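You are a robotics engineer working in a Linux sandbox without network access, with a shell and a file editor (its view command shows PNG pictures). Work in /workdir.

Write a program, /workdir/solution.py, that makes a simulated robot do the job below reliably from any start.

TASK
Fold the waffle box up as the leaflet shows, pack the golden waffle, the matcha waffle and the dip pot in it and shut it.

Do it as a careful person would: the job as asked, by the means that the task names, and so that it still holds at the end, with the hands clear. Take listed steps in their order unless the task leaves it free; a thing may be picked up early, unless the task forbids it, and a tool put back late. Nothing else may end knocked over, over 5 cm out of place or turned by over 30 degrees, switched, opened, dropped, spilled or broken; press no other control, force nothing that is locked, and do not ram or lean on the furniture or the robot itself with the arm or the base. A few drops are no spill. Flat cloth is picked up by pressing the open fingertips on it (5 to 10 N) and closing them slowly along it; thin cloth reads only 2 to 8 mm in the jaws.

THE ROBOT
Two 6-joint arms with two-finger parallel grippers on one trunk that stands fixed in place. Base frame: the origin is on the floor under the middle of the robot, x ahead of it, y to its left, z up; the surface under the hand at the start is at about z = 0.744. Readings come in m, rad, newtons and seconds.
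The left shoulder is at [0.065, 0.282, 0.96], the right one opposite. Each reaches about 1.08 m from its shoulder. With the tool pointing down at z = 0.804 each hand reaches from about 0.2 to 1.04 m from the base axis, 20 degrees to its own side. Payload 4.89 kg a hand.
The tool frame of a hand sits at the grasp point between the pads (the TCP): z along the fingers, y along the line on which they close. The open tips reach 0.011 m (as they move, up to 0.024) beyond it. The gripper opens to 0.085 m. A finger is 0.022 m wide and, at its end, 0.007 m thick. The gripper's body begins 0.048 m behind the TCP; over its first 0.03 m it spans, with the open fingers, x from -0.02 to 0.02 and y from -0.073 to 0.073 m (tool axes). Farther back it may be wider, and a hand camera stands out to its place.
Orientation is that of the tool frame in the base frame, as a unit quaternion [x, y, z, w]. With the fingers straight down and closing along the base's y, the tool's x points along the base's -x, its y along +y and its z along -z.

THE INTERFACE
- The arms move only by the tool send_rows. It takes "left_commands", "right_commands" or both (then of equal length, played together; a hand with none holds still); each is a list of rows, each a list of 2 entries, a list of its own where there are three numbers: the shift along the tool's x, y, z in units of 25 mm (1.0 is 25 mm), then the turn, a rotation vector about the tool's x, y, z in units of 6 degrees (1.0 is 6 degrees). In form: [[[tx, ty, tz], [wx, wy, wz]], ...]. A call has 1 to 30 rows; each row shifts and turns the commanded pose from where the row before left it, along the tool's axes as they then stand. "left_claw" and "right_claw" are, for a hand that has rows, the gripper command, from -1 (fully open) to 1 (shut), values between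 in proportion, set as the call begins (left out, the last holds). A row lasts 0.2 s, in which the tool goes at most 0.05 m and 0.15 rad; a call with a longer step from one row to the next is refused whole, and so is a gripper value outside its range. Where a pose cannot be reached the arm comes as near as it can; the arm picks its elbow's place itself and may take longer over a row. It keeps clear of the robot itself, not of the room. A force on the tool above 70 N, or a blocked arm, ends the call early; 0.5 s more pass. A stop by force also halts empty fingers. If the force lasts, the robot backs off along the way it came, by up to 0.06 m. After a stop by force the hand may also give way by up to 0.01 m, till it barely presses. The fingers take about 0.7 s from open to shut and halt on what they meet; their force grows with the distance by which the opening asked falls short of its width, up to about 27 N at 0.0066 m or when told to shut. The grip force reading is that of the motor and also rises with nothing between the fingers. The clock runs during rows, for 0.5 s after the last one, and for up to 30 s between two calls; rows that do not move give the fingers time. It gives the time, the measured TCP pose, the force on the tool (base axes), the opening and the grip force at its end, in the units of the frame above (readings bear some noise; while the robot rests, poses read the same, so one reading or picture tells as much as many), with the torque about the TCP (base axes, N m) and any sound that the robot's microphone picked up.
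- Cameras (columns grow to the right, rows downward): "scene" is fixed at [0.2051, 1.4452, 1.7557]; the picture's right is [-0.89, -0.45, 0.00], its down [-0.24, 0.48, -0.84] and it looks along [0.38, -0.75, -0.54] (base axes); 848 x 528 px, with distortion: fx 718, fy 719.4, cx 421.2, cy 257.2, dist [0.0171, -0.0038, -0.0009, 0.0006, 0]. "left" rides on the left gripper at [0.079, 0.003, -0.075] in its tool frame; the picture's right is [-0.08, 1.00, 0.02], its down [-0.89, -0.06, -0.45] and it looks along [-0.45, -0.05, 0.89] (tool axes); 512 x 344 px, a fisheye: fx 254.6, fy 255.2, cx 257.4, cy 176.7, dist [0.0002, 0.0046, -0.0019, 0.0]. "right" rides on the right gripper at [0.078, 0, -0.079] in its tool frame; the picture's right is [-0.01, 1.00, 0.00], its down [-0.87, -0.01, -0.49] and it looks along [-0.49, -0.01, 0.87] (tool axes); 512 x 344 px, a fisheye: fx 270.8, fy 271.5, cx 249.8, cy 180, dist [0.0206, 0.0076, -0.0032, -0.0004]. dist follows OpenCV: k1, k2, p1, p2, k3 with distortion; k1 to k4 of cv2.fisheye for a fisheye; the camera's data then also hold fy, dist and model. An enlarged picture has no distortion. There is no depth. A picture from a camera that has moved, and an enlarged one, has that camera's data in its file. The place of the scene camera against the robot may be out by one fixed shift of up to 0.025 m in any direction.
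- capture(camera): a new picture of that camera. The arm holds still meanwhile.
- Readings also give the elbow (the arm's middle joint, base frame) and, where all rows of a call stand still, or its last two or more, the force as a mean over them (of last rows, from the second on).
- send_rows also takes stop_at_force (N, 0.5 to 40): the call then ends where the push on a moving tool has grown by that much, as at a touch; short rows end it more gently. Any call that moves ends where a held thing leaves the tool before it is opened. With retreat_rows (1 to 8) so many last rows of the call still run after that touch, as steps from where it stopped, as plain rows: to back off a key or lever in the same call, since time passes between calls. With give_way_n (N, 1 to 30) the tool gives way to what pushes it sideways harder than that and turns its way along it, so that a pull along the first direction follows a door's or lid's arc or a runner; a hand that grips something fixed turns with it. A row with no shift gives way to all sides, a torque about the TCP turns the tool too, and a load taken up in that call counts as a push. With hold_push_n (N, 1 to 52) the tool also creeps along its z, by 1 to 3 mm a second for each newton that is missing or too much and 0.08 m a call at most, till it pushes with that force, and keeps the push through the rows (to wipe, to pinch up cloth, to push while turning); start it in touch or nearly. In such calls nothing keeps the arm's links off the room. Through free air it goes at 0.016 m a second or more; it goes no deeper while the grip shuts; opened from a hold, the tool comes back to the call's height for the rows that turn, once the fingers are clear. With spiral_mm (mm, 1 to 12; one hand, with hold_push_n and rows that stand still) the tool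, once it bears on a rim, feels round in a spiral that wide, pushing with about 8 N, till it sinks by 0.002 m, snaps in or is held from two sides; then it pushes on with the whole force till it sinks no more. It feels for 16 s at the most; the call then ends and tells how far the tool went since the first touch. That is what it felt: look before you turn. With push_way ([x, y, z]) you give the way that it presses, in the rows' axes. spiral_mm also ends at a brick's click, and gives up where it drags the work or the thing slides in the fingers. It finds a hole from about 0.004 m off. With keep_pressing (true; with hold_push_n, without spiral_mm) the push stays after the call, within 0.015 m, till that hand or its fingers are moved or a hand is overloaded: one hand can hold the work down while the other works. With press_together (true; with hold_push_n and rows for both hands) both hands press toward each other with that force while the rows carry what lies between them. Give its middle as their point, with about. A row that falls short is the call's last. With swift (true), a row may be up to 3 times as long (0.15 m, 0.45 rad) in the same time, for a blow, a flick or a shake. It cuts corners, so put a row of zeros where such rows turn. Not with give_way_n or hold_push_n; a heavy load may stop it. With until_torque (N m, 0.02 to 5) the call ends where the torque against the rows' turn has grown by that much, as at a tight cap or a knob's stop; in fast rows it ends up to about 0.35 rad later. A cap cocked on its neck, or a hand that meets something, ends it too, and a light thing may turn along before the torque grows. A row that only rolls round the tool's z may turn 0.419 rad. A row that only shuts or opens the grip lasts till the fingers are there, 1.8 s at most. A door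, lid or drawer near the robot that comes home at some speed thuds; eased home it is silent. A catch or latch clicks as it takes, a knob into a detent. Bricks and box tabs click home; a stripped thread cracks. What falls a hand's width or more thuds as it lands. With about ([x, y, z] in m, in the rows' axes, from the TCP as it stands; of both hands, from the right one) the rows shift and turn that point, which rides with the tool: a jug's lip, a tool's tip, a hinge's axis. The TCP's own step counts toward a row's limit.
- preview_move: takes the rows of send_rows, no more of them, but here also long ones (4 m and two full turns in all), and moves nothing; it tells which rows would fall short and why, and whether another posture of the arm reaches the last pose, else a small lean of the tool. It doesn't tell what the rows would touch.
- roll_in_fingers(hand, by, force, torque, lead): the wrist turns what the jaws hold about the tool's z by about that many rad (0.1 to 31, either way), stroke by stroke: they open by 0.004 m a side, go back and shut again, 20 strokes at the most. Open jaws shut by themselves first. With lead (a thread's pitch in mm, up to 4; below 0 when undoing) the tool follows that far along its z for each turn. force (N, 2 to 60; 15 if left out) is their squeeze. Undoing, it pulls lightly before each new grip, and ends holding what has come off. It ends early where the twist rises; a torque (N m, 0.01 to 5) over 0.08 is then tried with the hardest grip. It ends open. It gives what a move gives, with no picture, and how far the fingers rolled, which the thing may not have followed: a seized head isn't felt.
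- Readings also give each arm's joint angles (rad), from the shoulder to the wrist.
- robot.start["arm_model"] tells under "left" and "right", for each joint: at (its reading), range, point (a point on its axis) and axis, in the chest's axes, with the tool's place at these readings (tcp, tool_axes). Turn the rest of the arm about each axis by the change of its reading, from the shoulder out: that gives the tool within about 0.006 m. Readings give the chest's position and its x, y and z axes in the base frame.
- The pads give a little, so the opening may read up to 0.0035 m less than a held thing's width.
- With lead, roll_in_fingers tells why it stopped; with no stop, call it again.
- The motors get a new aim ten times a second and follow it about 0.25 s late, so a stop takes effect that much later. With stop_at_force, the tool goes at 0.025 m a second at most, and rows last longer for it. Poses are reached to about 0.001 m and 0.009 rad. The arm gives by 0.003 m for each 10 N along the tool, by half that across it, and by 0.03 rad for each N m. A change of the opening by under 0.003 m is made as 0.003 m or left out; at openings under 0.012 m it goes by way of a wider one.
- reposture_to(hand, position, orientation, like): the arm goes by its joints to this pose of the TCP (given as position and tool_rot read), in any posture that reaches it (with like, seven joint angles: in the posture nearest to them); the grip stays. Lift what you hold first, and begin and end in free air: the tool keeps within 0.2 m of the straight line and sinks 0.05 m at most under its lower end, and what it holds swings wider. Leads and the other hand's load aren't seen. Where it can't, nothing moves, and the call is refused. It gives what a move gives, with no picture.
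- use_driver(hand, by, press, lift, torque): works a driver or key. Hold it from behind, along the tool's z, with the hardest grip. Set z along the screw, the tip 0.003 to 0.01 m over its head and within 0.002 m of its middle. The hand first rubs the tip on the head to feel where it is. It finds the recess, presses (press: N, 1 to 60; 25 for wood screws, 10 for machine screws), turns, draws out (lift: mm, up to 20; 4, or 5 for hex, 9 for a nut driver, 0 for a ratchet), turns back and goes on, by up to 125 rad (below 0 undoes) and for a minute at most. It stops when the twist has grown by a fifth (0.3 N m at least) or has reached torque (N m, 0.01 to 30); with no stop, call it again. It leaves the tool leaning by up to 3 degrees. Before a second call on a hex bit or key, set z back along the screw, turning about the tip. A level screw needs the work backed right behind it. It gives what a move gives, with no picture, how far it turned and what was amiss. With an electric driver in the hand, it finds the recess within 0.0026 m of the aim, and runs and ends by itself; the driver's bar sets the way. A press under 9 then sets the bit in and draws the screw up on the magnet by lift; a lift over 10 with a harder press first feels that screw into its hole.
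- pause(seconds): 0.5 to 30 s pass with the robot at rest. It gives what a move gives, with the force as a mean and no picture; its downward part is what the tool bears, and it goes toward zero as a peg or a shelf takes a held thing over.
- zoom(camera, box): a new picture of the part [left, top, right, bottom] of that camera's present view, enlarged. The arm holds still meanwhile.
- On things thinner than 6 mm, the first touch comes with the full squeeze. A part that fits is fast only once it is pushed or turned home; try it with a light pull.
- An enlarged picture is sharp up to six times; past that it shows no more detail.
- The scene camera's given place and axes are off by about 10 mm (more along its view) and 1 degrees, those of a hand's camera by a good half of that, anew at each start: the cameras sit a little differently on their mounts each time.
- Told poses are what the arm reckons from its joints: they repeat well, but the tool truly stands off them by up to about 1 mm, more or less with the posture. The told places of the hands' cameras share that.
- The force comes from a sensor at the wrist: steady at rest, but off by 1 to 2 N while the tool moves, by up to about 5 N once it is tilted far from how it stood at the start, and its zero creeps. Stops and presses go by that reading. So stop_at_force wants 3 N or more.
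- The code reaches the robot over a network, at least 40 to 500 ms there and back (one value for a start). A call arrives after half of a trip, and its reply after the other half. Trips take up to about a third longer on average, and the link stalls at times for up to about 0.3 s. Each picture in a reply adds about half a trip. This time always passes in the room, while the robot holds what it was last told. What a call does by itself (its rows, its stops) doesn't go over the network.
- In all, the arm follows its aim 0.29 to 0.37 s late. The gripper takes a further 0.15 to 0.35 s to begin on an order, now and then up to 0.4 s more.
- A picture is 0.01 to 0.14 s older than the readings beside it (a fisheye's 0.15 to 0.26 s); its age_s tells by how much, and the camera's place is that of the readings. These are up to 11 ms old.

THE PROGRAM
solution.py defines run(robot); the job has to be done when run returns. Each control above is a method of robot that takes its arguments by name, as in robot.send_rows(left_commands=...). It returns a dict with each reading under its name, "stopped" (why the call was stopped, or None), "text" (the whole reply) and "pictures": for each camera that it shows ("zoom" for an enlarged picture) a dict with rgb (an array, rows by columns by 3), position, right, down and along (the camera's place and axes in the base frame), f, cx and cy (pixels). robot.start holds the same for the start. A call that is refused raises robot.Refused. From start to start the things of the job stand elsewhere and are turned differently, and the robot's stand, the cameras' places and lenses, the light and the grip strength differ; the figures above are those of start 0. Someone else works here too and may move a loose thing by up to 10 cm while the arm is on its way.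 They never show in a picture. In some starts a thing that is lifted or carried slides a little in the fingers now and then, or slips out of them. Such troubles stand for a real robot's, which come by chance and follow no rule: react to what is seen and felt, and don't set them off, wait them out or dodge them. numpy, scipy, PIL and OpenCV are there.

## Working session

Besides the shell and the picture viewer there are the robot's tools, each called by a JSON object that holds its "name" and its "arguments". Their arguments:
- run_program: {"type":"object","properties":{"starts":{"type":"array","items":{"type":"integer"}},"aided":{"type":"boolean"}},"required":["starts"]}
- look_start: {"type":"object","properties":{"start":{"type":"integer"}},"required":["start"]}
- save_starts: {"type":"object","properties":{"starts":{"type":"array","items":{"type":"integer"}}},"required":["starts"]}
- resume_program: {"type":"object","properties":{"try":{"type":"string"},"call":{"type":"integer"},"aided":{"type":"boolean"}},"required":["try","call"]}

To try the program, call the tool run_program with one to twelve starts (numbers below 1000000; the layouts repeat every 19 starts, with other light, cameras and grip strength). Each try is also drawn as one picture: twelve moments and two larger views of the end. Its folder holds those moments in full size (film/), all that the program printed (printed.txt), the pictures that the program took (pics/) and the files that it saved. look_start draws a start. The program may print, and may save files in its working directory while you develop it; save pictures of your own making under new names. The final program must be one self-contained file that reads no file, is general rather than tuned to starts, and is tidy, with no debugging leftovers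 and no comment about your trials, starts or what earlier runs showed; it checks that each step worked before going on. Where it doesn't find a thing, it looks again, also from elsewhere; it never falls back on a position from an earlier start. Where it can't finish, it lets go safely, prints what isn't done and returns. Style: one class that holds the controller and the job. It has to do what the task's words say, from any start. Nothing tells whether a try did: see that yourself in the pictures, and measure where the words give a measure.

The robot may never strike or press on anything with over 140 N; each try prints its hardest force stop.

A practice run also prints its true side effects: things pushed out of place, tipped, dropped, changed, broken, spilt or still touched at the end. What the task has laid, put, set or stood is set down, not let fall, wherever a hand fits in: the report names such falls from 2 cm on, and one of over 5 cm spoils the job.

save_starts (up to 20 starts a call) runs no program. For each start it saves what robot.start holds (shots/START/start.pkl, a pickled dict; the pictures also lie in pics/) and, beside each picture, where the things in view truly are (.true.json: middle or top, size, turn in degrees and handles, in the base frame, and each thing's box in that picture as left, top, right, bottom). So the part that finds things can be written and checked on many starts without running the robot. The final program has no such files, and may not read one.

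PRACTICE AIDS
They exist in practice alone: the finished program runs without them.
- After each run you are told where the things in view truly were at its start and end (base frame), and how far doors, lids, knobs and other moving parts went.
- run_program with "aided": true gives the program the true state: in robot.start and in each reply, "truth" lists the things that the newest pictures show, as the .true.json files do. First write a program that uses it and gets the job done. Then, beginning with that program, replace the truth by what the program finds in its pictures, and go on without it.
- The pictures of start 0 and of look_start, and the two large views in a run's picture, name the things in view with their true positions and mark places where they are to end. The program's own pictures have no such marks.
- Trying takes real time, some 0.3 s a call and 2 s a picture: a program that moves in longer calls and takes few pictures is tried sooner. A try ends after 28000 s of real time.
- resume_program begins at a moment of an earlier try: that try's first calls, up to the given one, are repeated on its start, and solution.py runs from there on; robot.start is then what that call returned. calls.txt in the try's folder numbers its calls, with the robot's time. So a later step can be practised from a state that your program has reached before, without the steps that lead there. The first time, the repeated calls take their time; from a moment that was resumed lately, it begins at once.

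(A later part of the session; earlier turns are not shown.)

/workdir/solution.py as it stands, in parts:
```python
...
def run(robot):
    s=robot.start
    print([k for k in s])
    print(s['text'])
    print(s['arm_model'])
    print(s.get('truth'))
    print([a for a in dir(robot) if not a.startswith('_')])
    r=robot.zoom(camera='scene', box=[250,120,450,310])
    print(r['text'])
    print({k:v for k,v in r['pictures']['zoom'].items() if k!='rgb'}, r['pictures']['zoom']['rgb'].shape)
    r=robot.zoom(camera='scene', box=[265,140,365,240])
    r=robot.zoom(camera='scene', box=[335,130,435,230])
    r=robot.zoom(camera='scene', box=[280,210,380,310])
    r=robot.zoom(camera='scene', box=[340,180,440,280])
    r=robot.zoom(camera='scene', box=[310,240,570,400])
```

View /workdir/runs/002_start0/pics/001_zoom.png

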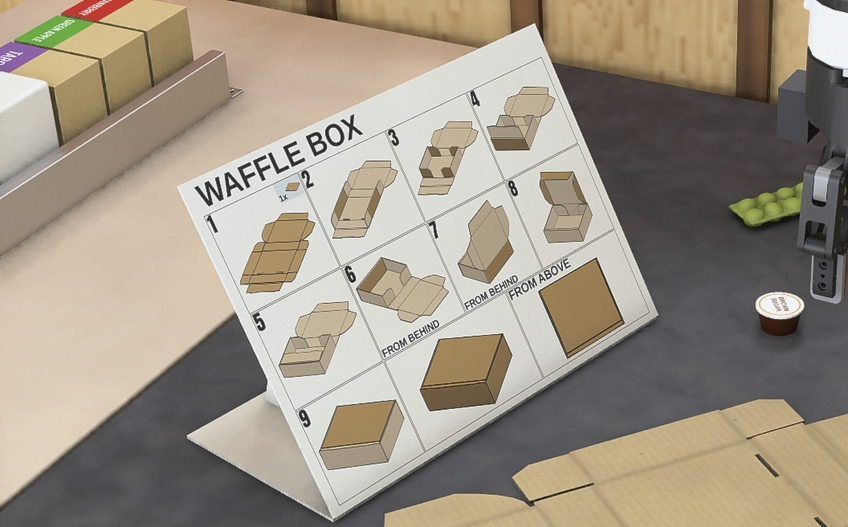

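View /workdir/runs/002_start0/pics/002_zoom.png

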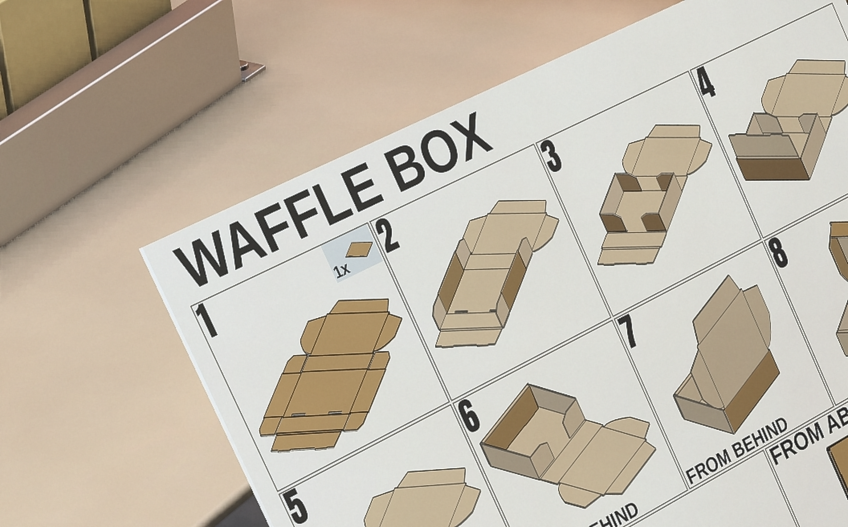

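View /workdir/runs/002_start0/pics/003_zoom.png

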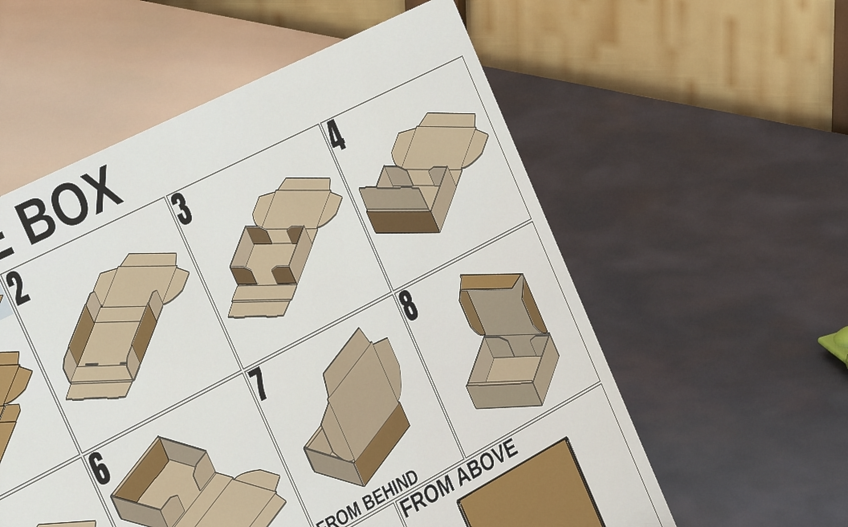

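View /workdir/runs/002_start0/pics/004_zoom.png

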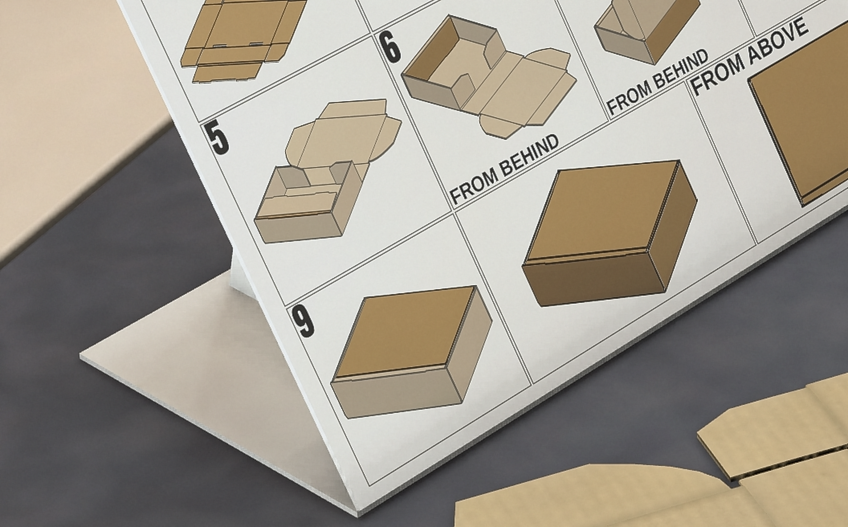

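View /workdir/runs/002_start0/pics/005_zoom.png

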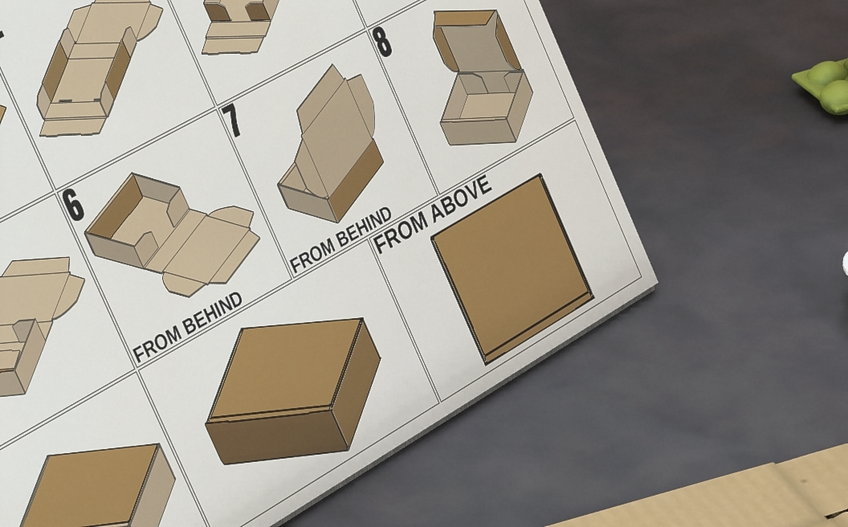

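View /workdir/runs/002_start0/pics/006_zoom.png

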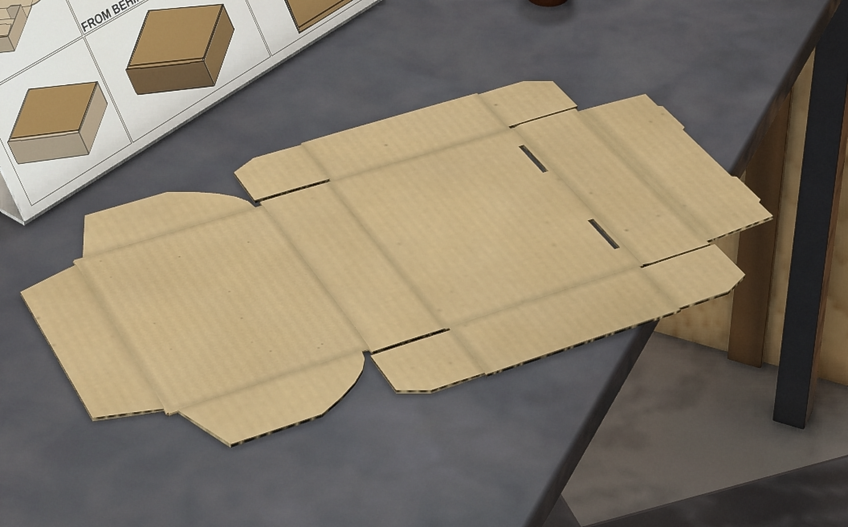

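```bash
cd /workdir; mkdir -p tmp; cat > tmp/mont.py <<'EOF'
import cv2, numpy as np, json, pickle
ims=[]
for i in range(19):
    im=cv2.imread(f'shots/{i}/pics/000_scene.png')
    s=pickle.load(open(f'shots/{i}/start.pkl','rb'))
    im=s['pictures']['scene']['rgb'][:,:,::-1].copy()
    cv2.putText(im,str(i),(10,40),0,1.3,(0,0,255),3)
    ims.append(cv2.resize(im,(636,396),interpolation=cv2.INTER_AREA))
    T={}
    for c in ['scene','left','right']:
        for t in json.load(open(f'shots/{i}/pics/000_{c}.true.json'))['things']: T[t['name']]=t
    print(i, np.round(s['pictures']['scene']['position'],2), s['pictures']['scene']['rgb'].shape, s['pictures']['scene']['f'], np.round(s['left_position'],2), np.round(s['right_position'],2))
    for n in ['waffle box','golden waffle','matcha waffle','dip pot']:
        if n in T: print('    ',n,T[n]['centre'],T[n]['size'],T[n]['yaw'],T[n]['foot_top_z'])
    print('    ',[n for n in T if n not in ['waffle box','golden waffle','matcha waffle','dip pot']])
ims.append(ims[0]*0);ims.append(ims[0]*0)
for k in range(0,19,6):
    x=ims[k:k+6]
    while len(x)<6: x.append(ims[0]*0)
    cv2.imwrite(f'tmp/m{k//6}.png',np.vstack([np.hstack(x[:3]),np.hstack(x[3:])]))
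EOF
python3 tmp/mont.py | sed 's/waffle box //g'
```

```text
0 [0.21 1.45 1.76] (528, 848, 3) 718.0 [0.62 0.31 1.08] [ 0.67 -0.32  1.02]
     [0.749, 0.22, 0.745] [0.183, 0.153, 0.003] -37.0 [0.744, 0.747]
     golden waffle [0.756, -0.267, 0.753] [0.1, 0.047, 0.019] 115.0 [0.744, 0.762]
     matcha waffle [0.92, -0.294, 0.753] [0.1, 0.047, 0.019] 57.0 [0.744, 0.762]
     dip pot [0.829, -0.084, 0.756] [0.046, 0.046, 0.024] 126.0 [0.744, 0.768]
     ['inside', 'left side', 'left front ear', 'left back ear', 'front wall', 'back wall', 'wall top', 'inner wall', 'left lid wing', 'lid', 'right side', 'right front ear']
1 [0.67 0.42 1.59] (528, 848, 3) 578.0 [0.56 0.06 1.08] [ 0.61 -0.42  0.99]
     [0.839, 0.011, 0.742] [0.183, 0.153, 0.003] 169.0 [0.741, 0.744]
     golden waffle [0.869, -0.385, 0.75] [0.103, 0.048, 0.02] -44.0 [0.741, 0.76]
     matcha waffle [0.648, -0.347, 0.75] [0.103, 0.048, 0.02] 113.0 [0.741, 0.76]
     dip pot [0.958, -0.382, 0.753] [0.044, 0.044, 0.025] 70.0 [0.741, 0.766]
     ['inside', 'lid flap', 'right lid wing', 'right side', 'lid', 'right back ear', 'right front ear', 'left lid wing']
2 [ 1.02 -0.42  1.62] (528, 848, 3) 654.9 [0.62 0.28 1.  ] [ 0.54 -0.17  1.01]
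     [0.812, 0.155, 0.75] [0.183, 0.153, 0.003] 7.0 [0.748, 0.751]
     golden waffle [1.043, 0.084, 0.758] [0.099, 0.047, 0.019] -103.0 [0.748, 0.767]
     matcha waffle [0.925, -0.134, 0.758] [0.099, 0.047, 0.019] -170.0 [0.748, 0.767]
     dip pot [1.045, -0.147, 0.76] [0.048, 0.048, 0.023] 116.0 [0.748, 0.772]
     ['inside', 'left back ear', 'left lid wing', 'left side', 'back wall', 'lid', 'lid flap', 'left front ear', 'right lid wing', 'right back ear', 'front wall', 'right side']
3 [0.85 0.5  1.49] (528, 848, 3) 618.2 [ 0.47 -0.05  1.01] [ 0.36 -0.43  1.  ]
     [0.778, -0.195, 0.75] [0.183, 0.153, 0.003] -24.0 [0.748, 0.751]
     golden waffle [0.896, -0.475, 0.758] [0.107, 0.05, 0.019] 78.0 [0.748, 0.768]
     matcha waffle [0.69, -0.541, 0.758] [0.107, 0.05, 0.019] 29.0 [0.748, 0.768]
     dip pot [0.605, -0.415, 0.76] [0.05, 0.05, 0.024] 6.0 [0.748, 0.772]
     ['inside', 'left side', 'left back ear', 'left front ear', 'left lid wing', 'inner wall', 'back wall', 'front wall', 'wall top']
4 [0.58 0.43 1.5 ] (528, 848, 3) 514.8 [0.56 0.06 1.07] [ 0.6  -0.46  1.  ]
     [0.775, 0.021, 0.743] [0.183, 0.153, 0.003] -175.0 [0.741, 0.744]
     golden waffle [0.71, -0.399, 0.752] [0.108, 0.051, 0.022] -164.0 [0.741, 0.763]
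     matcha waffle [0.867, -0.503, 0.752] [0.108, 0.051, 0.022] 32.0 [0.741, 0.763]
     dip pot [0.893, -0.363, 0.754] [0.049, 0.049, 0.026] -135.0 [0.741, 0.767]
     ['inside', 'right front ear', 'right side', 'right back ear', 'lid flap', 'right lid wing', 'front wall', 'wall top', 'inner wall', 'back wall', 'lid']
5 [0.57 0.08 1.8 ] (528, 848, 3) 625.7 [0.57 0.19 1.  ] [ 0.69 -0.28  1.01]
     [0.829, 0.152, 0.736] [0.183, 0.153, 0.003] 31.0 [0.734, 0.737]
     golden waffle [0.919, -0.22, 0.743] [0.105, 0.049, 0.019] 135.0 [0.734, 0.753]
     matcha waffle [1.05, -0.296, 0.743] [0.105, 0.049, 0.019] -68.0 [0.734, 0.753]
     dip pot [0.762, -0.253, 0.746] [0.046, 0.046, 0.025] 42.0 [0.734, 0.759]
     ['inside', 'left lid wing', 'left back ear', 'left side', 'lid', 'back wall', 'lid flap', 'left front ear', 'right lid wing', 'right back ear', 'front wall']
6 [0.22 1.   2.  ] (528, 848, 3) 725.2 [0.55 0.12 1.06] [ 0.63 -0.4   1.07]
     [0.777, 0.012, 0.733] [0.183, 0.153, 0.003] -2.0 [0.732, 0.735]
     golden waffle [0.903, -0.308, 0.742] [0.102, 0.048, 0.022] -7.0 [0.732, 0.753]
     matcha waffle [0.721, -0.436, 0.742] [0.102, 0.048, 0.022] 64.0 [0.732, 0.753]
     dip pot [0.868, -0.399, 0.745] [0.051, 0.051, 0.026] 68.0 [0.732, 0.757]
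     ['inside', 'left back ear', 'left side', 'left lid wing', 'left front ear', 'back wall', 'lid', 'inner wall', 'lid flap']
7 [ 0.89 -0.18  1.6 ] (528, 848, 3) 673.3 [0.57 0.42 0.98] [ 0.56 -0.04  1.01]
     [0.702, 0.353, 0.734] [0.183, 0.153, 0.003] 53.0 [0.733, 0.736]
     golden waffle [0.917, 0.234, 0.742] [0.105, 0.05, 0.019] 174.0 [0.733, 0.752]
     matcha waffle [0.884, 0.067, 0.742] [0.105, 0.05, 0.019] 32.0 [0.733, 0.752]
     dip pot [0.964, 0.033, 0.744] [0.044, 0.044, 0.023] -9.0 [0.733, 0.756]
     ['inside', 'back wall', 'lid', 'left lid wing', 'left back ear', 'right lid wing', 'lid flap', 'right back ear', 'left side', 'right side', 'front wall', 'left front ear']
8 [ 0.31 -0.63  1.78] (528, 848, 3) 718.0 [0.62 0.19 1.08] [ 0.38 -0.64  1.14]
     [0.786, 0.224, 0.746] [0.183, 0.153, 0.003] 158.0 [0.745, 0.748]
     golden waffle [0.871, -0.254, 0.755] [0.102, 0.048, 0.021] 86.0 [0.745, 0.766]
     matcha waffle [0.767, -0.464, 0.755] [0.102, 0.048, 0.021] 103.0 [0.745, 0.766]
     dip pot [0.854, -0.369, 0.757] [0.048, 0.048, 0.025] 35.0 [0.745, 0.77]
     ['inside', 'right back ear', 'right side', 'right lid wing', 'back wall', 'lid', 'right front ear', 'front wall', 'lid flap', 'number caller', 'left back ear', 'wall top']
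9 [ 0.92 -0.51  1.49] (528, 848, 3) 615.6 [0.57 0.37 1.02] [ 0.55 -0.12  1.05]
     [0.703, 0.255, 0.742] [0.183, 0.153, 0.003] 20.0 [0.741, 0.744]
     golden waffle [1.013, -0.119, 0.751] [0.104, 0.049, 0.021] -70.0 [0.741, 0.762]
     matcha waffle [0.846, -0.094, 0.751] [0.104, 0.049, 0.021] 73.0 [0.741, 0.762]
     dip pot [0.951, 0.035, 0.752] [0.05, 0.05, 0.023] 44.0 [0.741, 0.764]
     ['inside', 'left lid wing', 'left back ear', 'lid', 'back wall', 'left side', 'lid flap', 'right lid wing', 'right back ear', 'right side', 'left front ear', 'front wall']
10 [0.57 1.18 1.83] (528, 848, 3) 703.9 [0.56 0.02 1.07] [ 0.54 -0.39  0.98]
     [0.805, 0.022, 0.734] [0.183, 0.153, 0.003] 149.0 [0.732, 0.735]
     golden waffle [0.667, -0.356, 0.742] [0.099, 0.046, 0.021] 168.0 [0.732, 0.753]
     matcha waffle [0.801, -0.366, 0.742] [0.099, 0.046, 0.021] 64.0 [0.732, 0.753]
     dip pot [0.874, -0.457, 0.743] [0.05, 0.05, 0.022] -38.0 [0.732, 0.755]
     ['inside', 'lid flap', 'right back ear', 'right lid wing', 'right side', 'lid', 'back wall', 'left lid wing', 'right front ear']
11 [0.43 0.79 1.42] (528, 848, 3) 506.0 [0.5  0.26 1.06] [ 0.71 -0.35  0.99]
     [0.76, 0.197, 0.735] [0.183, 0.153, 0.003] 12.0 [0.733, 0.736]
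     golden waffle [0.673, -0.162, 0.743] [0.095, 0.045, 0.02] 104.0 [0.733, 0.753]
     matcha waffle [0.763, -0.077, 0.743] [0.095, 0.045, 0.02] 111.0 [0.733, 0.753]
     dip pot [1.067, -0.292, 0.745] [0.049, 0.049, 0.024] -13.0 [0.733, 0.757]
     ['inside', 'left back ear', 'left lid wing', 'left side', 'back wall', 'left front ear', 'lid', 'lid flap']
12 [0.44 1.04 1.81] (528, 848, 3) 718.0 [0.56 0.05 1.06] [ 0.54 -0.52  0.99]
     [0.779, -0.097, 0.739] [0.183, 0.153, 0.003] 157.0 [0.738, 0.741]
     golden waffle [0.637, -0.455, 0.748] [0.097, 0.046, 0.019] -98.0 [0.738, 0.757]
     matcha waffle [0.781, -0.493, 0.748] [0.097, 0.046, 0.019] 70.0 [0.738, 0.757]
     dip pot [0.88, -0.58, 0.749] [0.047, 0.047, 0.022] -125.0 [0.738, 0.76]
     ['inside', 'lid flap', 'right front ear', 'right side', 'right lid wing', 'right back ear', 'lid', 'left lid wing', 'front wall', 'wall top', 'inner wall', 'back wall']
13 [0.75 0.52 1.9 ] (528, 848, 3) 700.7 [0.56 0.   0.99] [ 0.47 -0.5   1.  ]
     [0.849, -0.061, 0.75] [0.183, 0.153, 0.003] 157.0 [0.749, 0.752]
     golden waffle [0.76, -0.608, 0.759] [0.11, 0.052, 0.02] -118.0 [0.749, 0.769]
     matcha waffle [0.646, -0.463, 0.759] [0.11, 0.052, 0.02] -84.0 [0.749, 0.769]
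     dip pot [0.882, -0.585, 0.761] [0.044, 0.044, 0.025] 22.0 [0.749, 0.774]
     ['inside', 'right back ear', 'right side', 'right front ear', 'right lid wing', 'back wall', 'lid flap', 'lid', 'front wall', 'wall top', 'inner wall']
14 [-0.03  1.26  1.74] (528, 848, 3) 703.9 [0.54 0.15 1.04] [ 0.52 -0.21  1.01]
     [0.752, 0.183, 0.744] [0.183, 0.153, 0.003] 29.0 [0.742, 0.745]
     golden waffle [0.79, -0.396, 0.753] [0.11, 0.052, 0.021] 95.0 [0.742, 0.763]
     matcha waffle [1.016, -0.279, 0.753] [0.11, 0.052, 0.021] 147.0 [0.742, 0.763]
     dip pot [0.952, -0.139, 0.755] [0.05, 0.05, 0.025] 68.0 [0.742, 0.767]
     ['inside', 'left back ear', 'left side', 'left lid wing', 'left front ear', 'back wall', 'lid', 'front wall', 'wall top', 'lid flap', 'inner wall', 'right back ear']
15 [ 0.52 -0.39  1.6 ] (528, 848, 3) 620.9 [0.7  0.24 0.99] [ 0.53 -0.17  0.97]
     [0.809, 0.232, 0.736] [0.183, 0.153, 0.003] 155.0 [0.735, 0.738]
     golden waffle [0.966, -0.262, 0.746] [0.095, 0.044, 0.021] 3.0 [0.735, 0.756]
     matcha waffle [0.824, -0.238, 0.746] [0.095, 0.044, 0.021] 96.0 [0.735, 0.756]
     dip pot [0.939, -0.057, 0.746] [0.046, 0.046, 0.023] -75.0 [0.735, 0.758]
     ['inside', 'right side', 'right back ear', 'back wall', 'right front ear', 'right lid wing', 'front wall', 'lid flap', 'lid', 'wall top', 'left side', 'inner wall']
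16 [-0.21  1.48  1.98] (528, 848, 3) 732.4 [0.55 0.09 1.02] [ 0.52 -0.33  1.05]
     [0.756, -0.002, 0.747] [0.183, 0.153, 0.003] -1.0 [0.745, 0.748]
     golden waffle [0.838, -0.278, 0.756] [0.109, 0.051, 0.022] -74.0 [0.745, 0.767]
     matcha waffle [0.779, -0.412, 0.756] [0.109, 0.051, 0.022] 144.0 [0.745, 0.767]
     dip pot [0.964, -0.335, 0.758] [0.05, 0.05, 0.025] 59.0 [0.745, 0.771]
     ['inside', 'left back ear', 'left side', 'left lid wing', 'back wall', 'left front ear', 'lid', 'front wall', 'lid flap', 'wall top', 'inner wall', 'right back ear']
17 [ 0.79 -0.61  1.88] (528, 848, 3) 703.9 [0.5  0.36 1.  ] [ 0.59 -0.2   1.01]
     [0.827, 0.318, 0.74] [0.183, 0.153, 0.003] 36.0 [0.739, 0.742]
     golden waffle [0.791, -0.139, 0.749] [0.103, 0.048, 0.02] -7.0 [0.739, 0.758]
     matcha waffle [1.053, -0.097, 0.749] [0.103, 0.048, 0.02] 169.0 [0.739, 0.758]
     dip pot [0.762, 0.021, 0.75] [0.045, 0.045, 0.022] 114.0 [0.739, 0.761]
     ['inside', 'left lid wing', 'left back ear', 'lid', 'lid flap', 'left side', 'back wall', 'left front ear', 'right lid wing']
18 [0.17 0.77 1.39] (528, 848, 3) 628.6 [0.59 0.49 1.08] [ 0.56 -0.02  1.06]
     [0.754, 0.427, 0.743] [0.183, 0.153, 0.003] 77.0 [0.742, 0.745]
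     golden waffle [0.831, 0.11, 0.751] [0.102, 0.048, 0.019] -168.0 [0.742, 0.761]
     matcha waffle [1.087, 0.278, 0.751] [0.102, 0.048, 0.019] 82.0 [0.742, 0.761]
     dip pot [0.724, 0.191, 0.753] [0.05, 0.05, 0.023] 62.0 [0.742, 0.765]
     ['inside', 'lid', 'back wall', 'right lid wing', 'right back ear', 'lid flap', 'left lid wing', 'left back ear', 'right side', 'left side', 'front wall', 'right front ear']
```

View /workdir/tmp/m0.png

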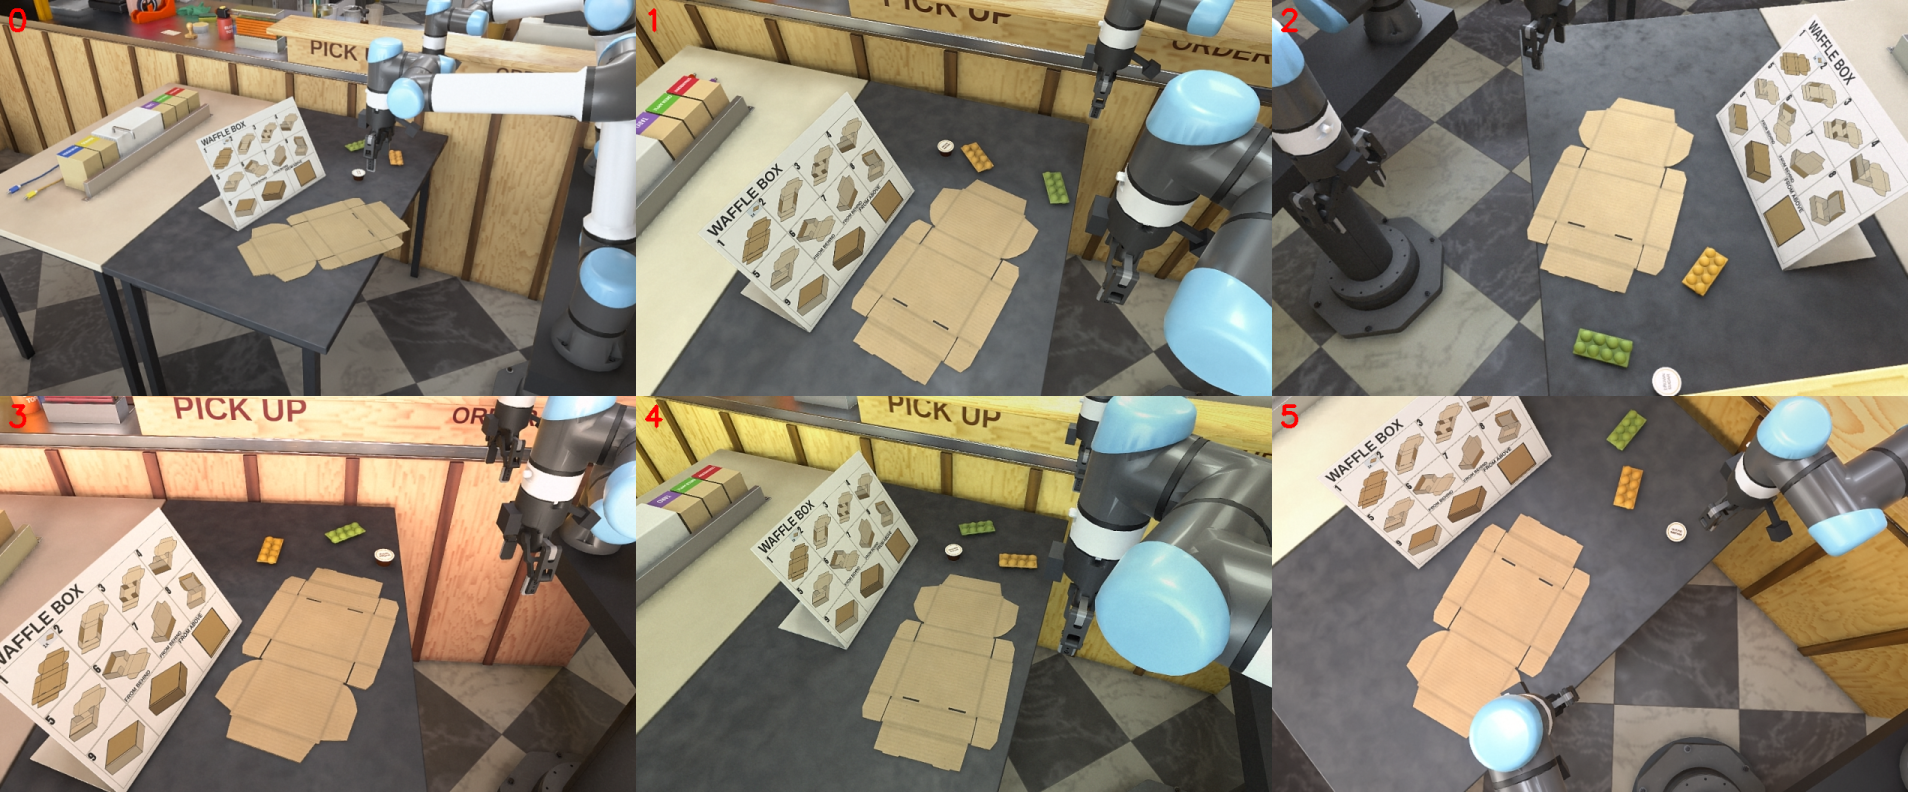

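View /workdir/tmp/m1.png

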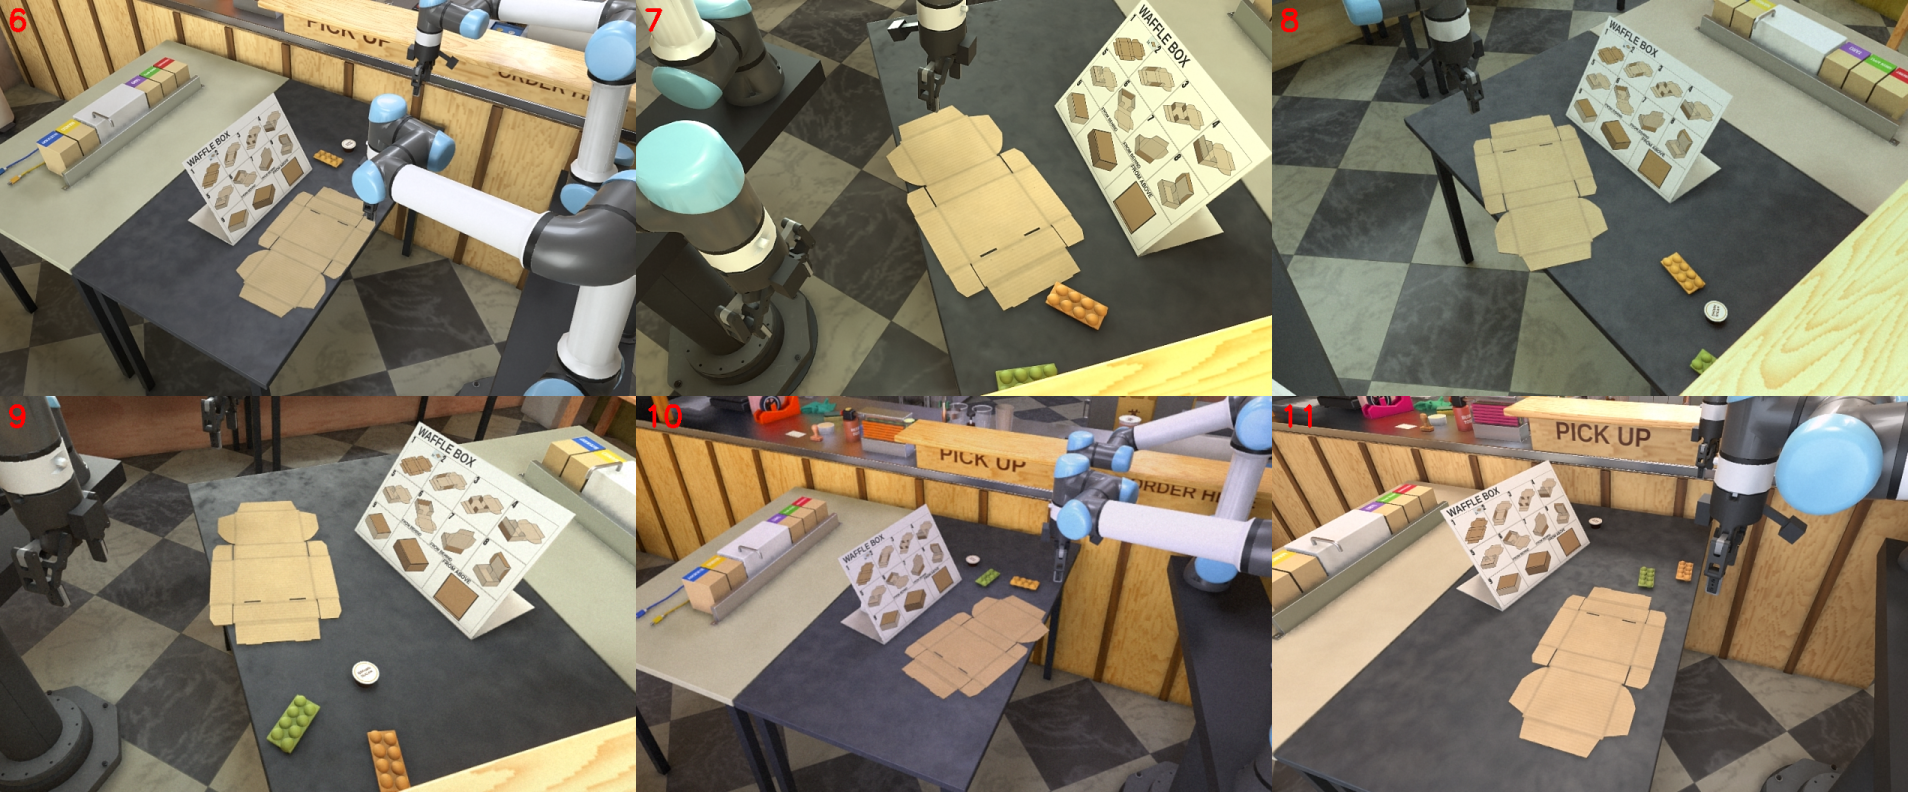

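View /workdir/tmp/m2.png

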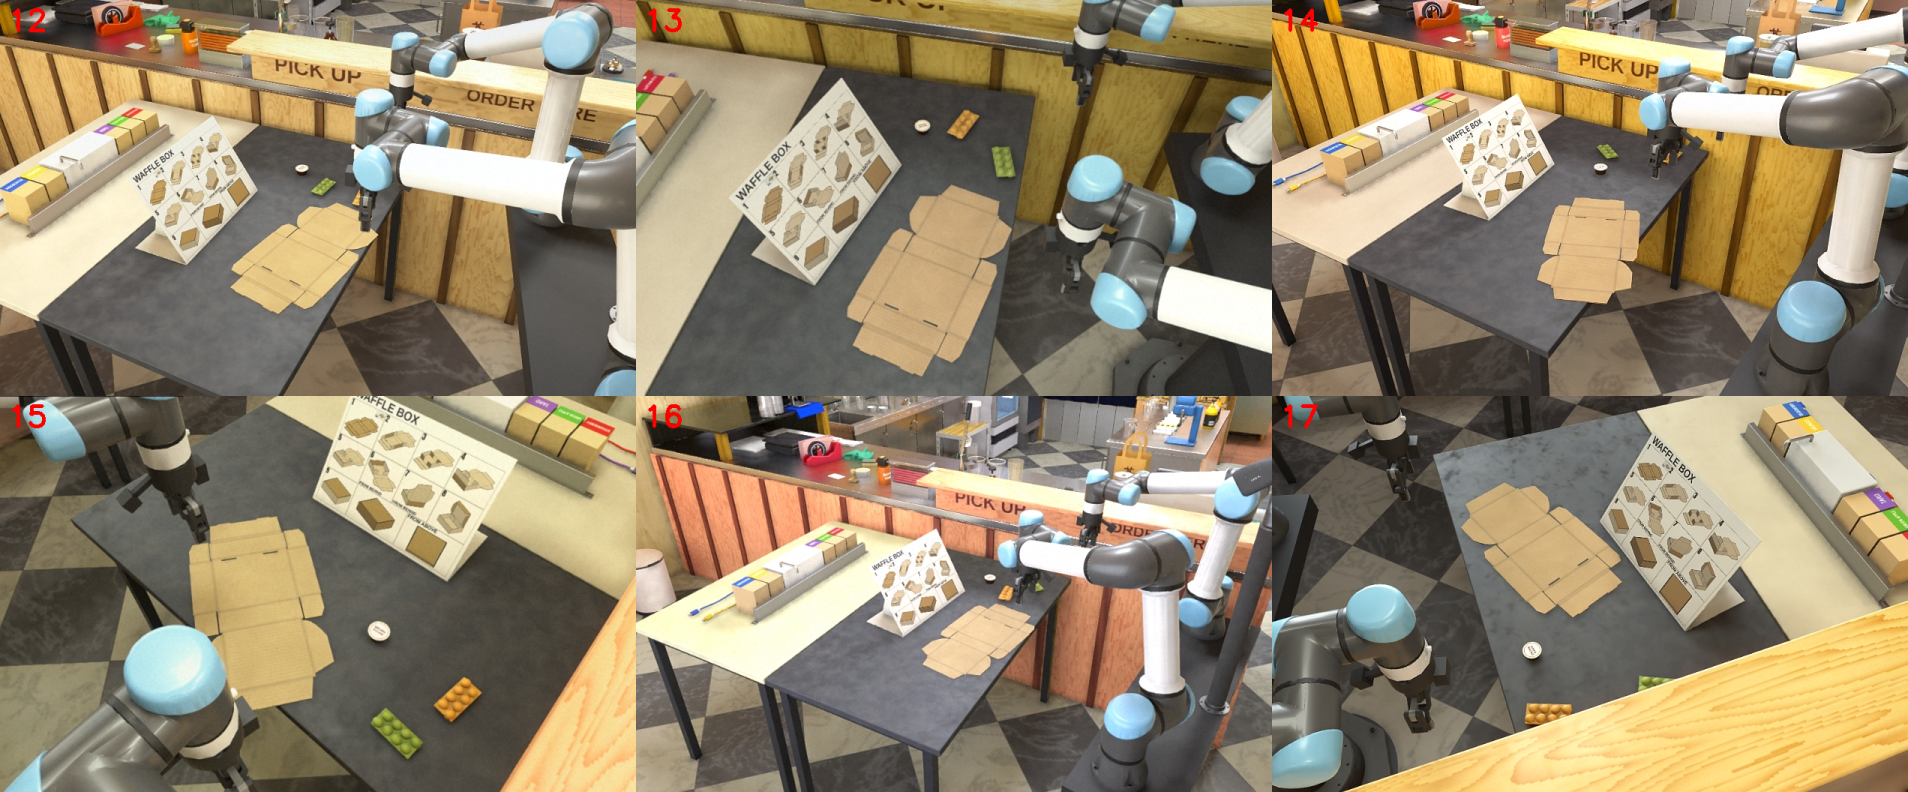

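View /workdir/shots/18/pics/000_scene.png

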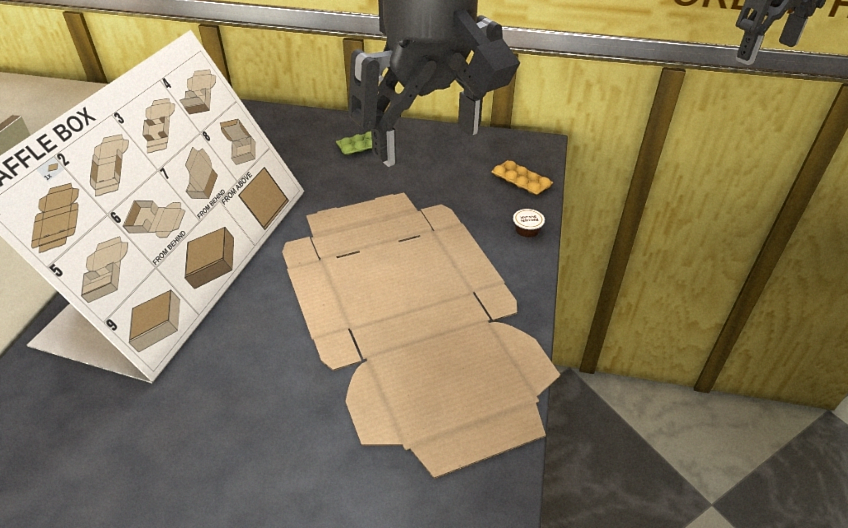

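```bash
cd /workdir; cat > tmp/geo.py <<'EOF'
import numpy as np, json, collections
acc=collections.defaultdict(list)
for i in range(19):
    T={}
    for c in ['scene','left','right']:
        for t in json.load(open(f'shots/{i}/pics/000_{c}.true.json'))['things']: T[t['name']]=t
    b=T['waffle box']; c=np.array(b['centre']); 
    # refine yaw from axes
    a0=np.radians(b['yaw']); ds=[]
    for n,t in T.items():
        if 'axis' in t and 'box' in n:
            a=np.arctan2(t['axis'][1],t['axis'][0]); ds.append((a-a0+np.pi/4)%(np.pi/2)-np.pi/4)
    a=a0+np.mean(ds)*0.7
    R=np.array([[np.cos(a),-np.sin(a),0],[np.sin(a),np.cos(a),0],[0,0,1]])
    for n,t in T.items():
        if 'axis' in t and 'box' in n:
            h=t.get('handles',[c])[0]
            acc[n].append(np.r_[(np.array(t['centre'])-c)@R*1e3,(np.array(t['pivot'])-c)@R*1e3,np.array(t['axis'])@R,(np.array(h)-c)@R*1e3,t['shut_open']])
np.set_printoptions(suppress=True,linewidth=200,precision=1)
for n in sorted(acc): print(f'{n[11:]:16s}',len(acc[n]),np.mean(acc[n],0))
EOF
python3 tmp/geo.py; pip list 2>/dev/null | head -40; which gcc g++ cc
cat > solution.py <<'EOF'
import numpy as np, time
def run(robot):
    r=robot.send_rows(left_commands=[[[1,1,0],[0,0,0]]]*8, left_claw=1)
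    print(r.keys()); print(r['text']); print(r['pictures'].keys())
    print(robot.preview_move(left_commands=[[[-30,0,0],[0,0,0]]]))
    print(robot.preview_move(left_commands=[[[-10,-24,0],[0,0,0]]]))
    print(robot.preview_move(left_commands=[[[1,1,0],[0,0,0]]]))
    for box in [[170,150,450,460],[260,150,440,262],[200,220,380,332],[280,220,460,332],[170,300,350,412],[230,300,410,412],[170,360,350,472]]:
        r=robot.zoom(camera='scene', box=box)
        print(r['text'])
    r=robot.capture(camera='left'); print(r.keys(), r['text'])
    r=robot.zoom(camera='left', box=[128,172,384,344]); print(r['text'], r['pictures']['zoom']['rgb'].shape,{k:v for k,v in r['pictures']['zoom'].items() if k!='rgb'})
    r=robot.zoom(camera='scene', box=[550,60,750,240])
EOF
```

```text
back wall        18 [  0.1 103.4   0.    0.1  76.6   0.    1.   -0.    0.    0.    0.    0.   90.    0. ]
front wall       14 [   0.  -103.3    0.     0.1  -76.5    0.    -1.    -0.     0.     0.     0.     0.    90.     0. ]
inner wall       9 [   0.1 -162.7    0.    -0.1 -136.3    0.    -1.    -0.     0.     0.  -180.8    0.    90.     0. ]
left back ear    13 [-117.8  102.7    0.  -118.7   73.5    0.     1.    -0.     0.  -107.2  125.3    0.    90.     0. ]
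left front ear   11 [-118.  -102.5    0.  -118.8  -73.1    0.    -1.     0.     0.  -107.5 -124.9    0.    90.     0. ]
left lid wing    15 [-106.9  204.7    0.   -86.6  201.6    0.     0.     1.     0.  -123.8  217.4    0.    90.     0. ]
left side        13 [-118.     0.3    0.   -91.5    0.2    0.     0.     1.     0.     0.     0.     0.    90.     0. ]
lid              18 [  0.2 201.3   0.    0.1 129.7   0.    1.    0.    0.    0.    0.    0.   90.    0. ]
lid flap         17 [ -0.  294.8   0.    0.1 272.6   0.    1.   -0.    0.   -0.  309.5   0.   90.    0. ]
right back ear   14 [117.9 102.6   0.  118.8  73.3   0.    1.    0.    0.  113.7 125.3   0.   90.    0. ]
right front ear  9 [ 118.1 -102.4    0.   118.6  -73.1    0.    -1.    -0.     0.   113.7 -125.2    0.    90.     0. ]
right lid wing   13 [107.3 204.6   0.   86.9 201.4   0.   -0.   -1.    0.  123.8 217.2   0.   90.    0. ]
right side       12 [118.1   0.    0.   91.6   0.    0.    0.   -1.    0.    0.    0.    0.   90.    0. ]
wall top         9 [   0.3 -133.     0.     0.2 -129.6    0.    -1.    -0.     0.     0.     0.     0.    90.     0. ]which: no gcc in (/usr/local/sbin:/usr/local/bin:/usr/sbin:/usr/bin:/sbin:/bin)
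which: no g++ in (/usr/local/sbin:/usr/local/bin:/usr/sbin:/usr/bin:/sbin:/bin)
which: no cc in (/usr/local/sbin:/usr/local/bin:/usr/sbin:/usr/bin:/sbin:/bin)
```

{"name": "run_program", "arguments": {"starts": [5], "aided": true}}

```text
start 5: the program ran to its end; ended at 8 s after 14 calls; force stops 0; side effects: none; picture: runs/003_start5/film.png
truly, at the start (base frame, m): waffle box middle [0.829, 0.152, 0.736], turned 31.0 degrees; golden waffle middle [0.919, -0.22, 0.743], turned 135.0 degrees; waffle box inside top [0.828, 0.154, 0.737], turned 31.0 degrees; matcha waffle middle [1.05, -0.296, 0.743], turned -68.0 degrees; dip pot middle [0.762, -0.253, 0.746], turned 42.0 degrees; waffle box left lid wing middle [0.633, 0.274, 0.736], turned to 0.0 degrees (shut 90.0, open 0.0); waffle box left back ear middle [0.675, 0.18, 0.736], turned to 0.0 degrees (shut 90.0, open 0.0); waffle box left side middle [0.727, 0.092, 0.736], turned to -0.0 degrees (shut 90.0, open 0.0); waffle box lid middle [0.727, 0.325, 0.736], turned to 0.0 degrees (shut 90.0, open 0.0); waffle box back wall middle [0.776, 0.241, 0.736], turned to -0.0 degrees (shut 90.0, open 0.0); waffle box lid flap middle [0.679, 0.406, 0.736], turned to 0.0 degrees (shut 90.0, open 0.0); waffle box left front ear middle [0.779, 0.004, 0.736], turned to -0.0 degrees (shut 90.0, open 0.0); waffle box right lid wing middle [0.817, 0.383, 0.736], turned to 0.0 degrees (shut 90.0, open 0.0); waffle box right back ear middle [0.878, 0.3, 0.736], turned to 0.0 degrees (shut 90.0, open 0.0); waffle box front wall middle [0.881, 0.063, 0.736], turned to -0.0 degrees (shut 90.0, open 0.0)
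truly, at the end (base frame, m): waffle box middle [0.829, 0.152, 0.736], turned 31.0 degrees; golden waffle middle [0.919, -0.22, 0.743], turned 135.0 degrees; waffle box inside top [0.828, 0.154, 0.737], turned 31.0 degrees; matcha waffle middle [1.05, -0.296, 0.743], turned -68.0 degrees; dip pot middle [0.762, -0.253, 0.746], turned 42.0 degrees; waffle box left lid wing middle [0.633, 0.274, 0.736], turned to 0.0 degrees (shut 90.0, open 0.0); waffle box left front ear middle [0.779, 0.004, 0.736], turned to -0.0 degrees (shut 90.0, open 0.0); waffle box lid flap middle [0.679, 0.406, 0.736], turned to 0.0 degrees (shut 90.0, open 0.0)
truly, parts that move: waffle box left lid wing turns from 90 (shut) to 0 (open) degrees: 0 at the start, 0 to 0 on the way, 0 at the end; waffle box left back ear turns from 90 (shut) to 0 (open) degrees: 0 at the start, 0 to 0 on the way, 0 at the end; waffle box left side turns from 90 (shut) to 0 (open) degrees: -0 at the start, -0 to -0 on the way, -0 at the end; waffle box lid turns from 90 (shut) to 0 (open) degrees: 0 at the start, 0 to 0 on the way, 0 at the end; waffle box back wall turns from 90 (shut) to 0 (open) degrees: -0 at the start, -0 to -0 on the way, -0 at the end; waffle box lid flap turns from 90 (shut) to 0 (open) degrees: 0 at the start, 0 to 0 on the way, 0 at the end; waffle box left front ear turns from 90 (shut) to 0 (open) degrees: -0 at the start, -0 to -0 on the way, -0 at the end; waffle box right lid wing turns from 90 (shut) to 0 (open) degrees: 0 at the start, 0 to 0 on the way, 0 at the end
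 [[0.8, -0.01, 0.736]], 'moves': 'turns', 'axis': [-0.86, -0.51, 0.0], 'pivot': [0.764, 0.029, 0.736], 'now': -0.0, 'shut_open': [90.0, 0.0]}, {'name': 'waffle box lid flap', 'centre': [0.679, 0.406, 0.736], 'handles': [[0.672, 0.419, 0.736]], 'moves': 'turns', 'axis': [0.86, 0.51, 0.0], 'pivot': [0.69, 0.387, 0.736], 'now': 0.0, 'shut_open': [90.0, 0.0]}], 'pictures': {}}
{'stopped': None, 'text': 'every row is in reach', 'every row is in reach': '', 'truth': [{'name': 'waffle box', 'centre': [0.829, 0.152, 0.736], 'size': [0.183, 0.153, 0.003], 'yaw': 31.0, 'tilt': 0, 'foot_top_z': [0.734, 0.737]}, {'name': 'golden waffle', 'centre': [0.919, -0.22, 0.743], 'size': [0.105, 0.049, 0.019], 'yaw': 135.0, 'tilt': 0, 'foot_top_z': [0.734, 0.753]}, {'name': 'waffle box inside', 'top': [0.828, 0.154, 0.737], 'size': [0.156, 0.116], 'yaw': 31.0}, {'name': 'matcha waffle', 'centre': [1.05, -0.296, 0.743], 'size': [0.105, 0.049, 0.019], 'yaw': -68.0, 'tilt': 0, 'foot_top_z': [0.734, 0.753]}, {'name': 'dip pot', 'centre': [0.762, -0.253, 0.746], 'size': [0.046, 0.046, 0.025], 'yaw': 42.0, 'tilt': 0, 'foot_top_z': [0.734, 0.759]}, {'name': 'waffle box left lid wing', 'centre': [0.633, 0.274, 0.736], 'handles': [[0.612, 0.276, 0.736]], 'moves': 'turns', 'axis': [-0.51, 0.86, 0.0], 'pivot': [0.652, 0.281, 0.736], 'now': 0.0, 'shut_open': [90.0, 0.0]}, {'name': 'waffle box left front ear', 'centre': [0.779, 0.004, 0.736], 'handles': [[0.8, -0.01, 0.736]], 'moves': 'turns', 'axis': [-0.86, -0.51, 0.0], 'pivot': [0.764, 0.029, 0.736], 'now': -0.0, 'shut_open': [90.0, 0.0]}, {'name': 'waffle box lid flap', 'centre': [0.679, 0.406, 0.736], 'handles': [[0.672, 0.419, 0.736]], 'moves': 'turns', 'axis': [0.86, 0.51, 0.0], 'pivot': [0.69, 0.387, 0.736], 'now': 0.0, 'shut_open': [90.0, 0.0]}],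 'pictures': {}}
1.69 times; it has an f, cx and cy of its own
4.70 times; it has an f, cx and cy of its own
4.69 times; it has an f, cx and cy of its own
4.70 times; it has an f, cx and cy of its own
4.67 times; it has an f, cx and cy of its own
4.68 times; it has an f, cx and cy of its own
4.65 times; it has an f, cx and cy of its own
dict_keys(['stopped', 'text', 'taken', 'truth', 'pictures']) taken
1.51 times; it has an f, cx and cy of its own (512, 512, 3) {'position': array([0.2807, 0.39  , 1.0811]), 'right': array([ 0.0481,  0.9986, -0.0194]), 'down': array([ 0.9108, -0.036 ,  0.4112]), 'along': array([ 0.4099, -0.0375, -0.9114]), 'f': 406.5, 'cx': 264.5, 'cy': 78.6, 'age_s': 0.256}
```

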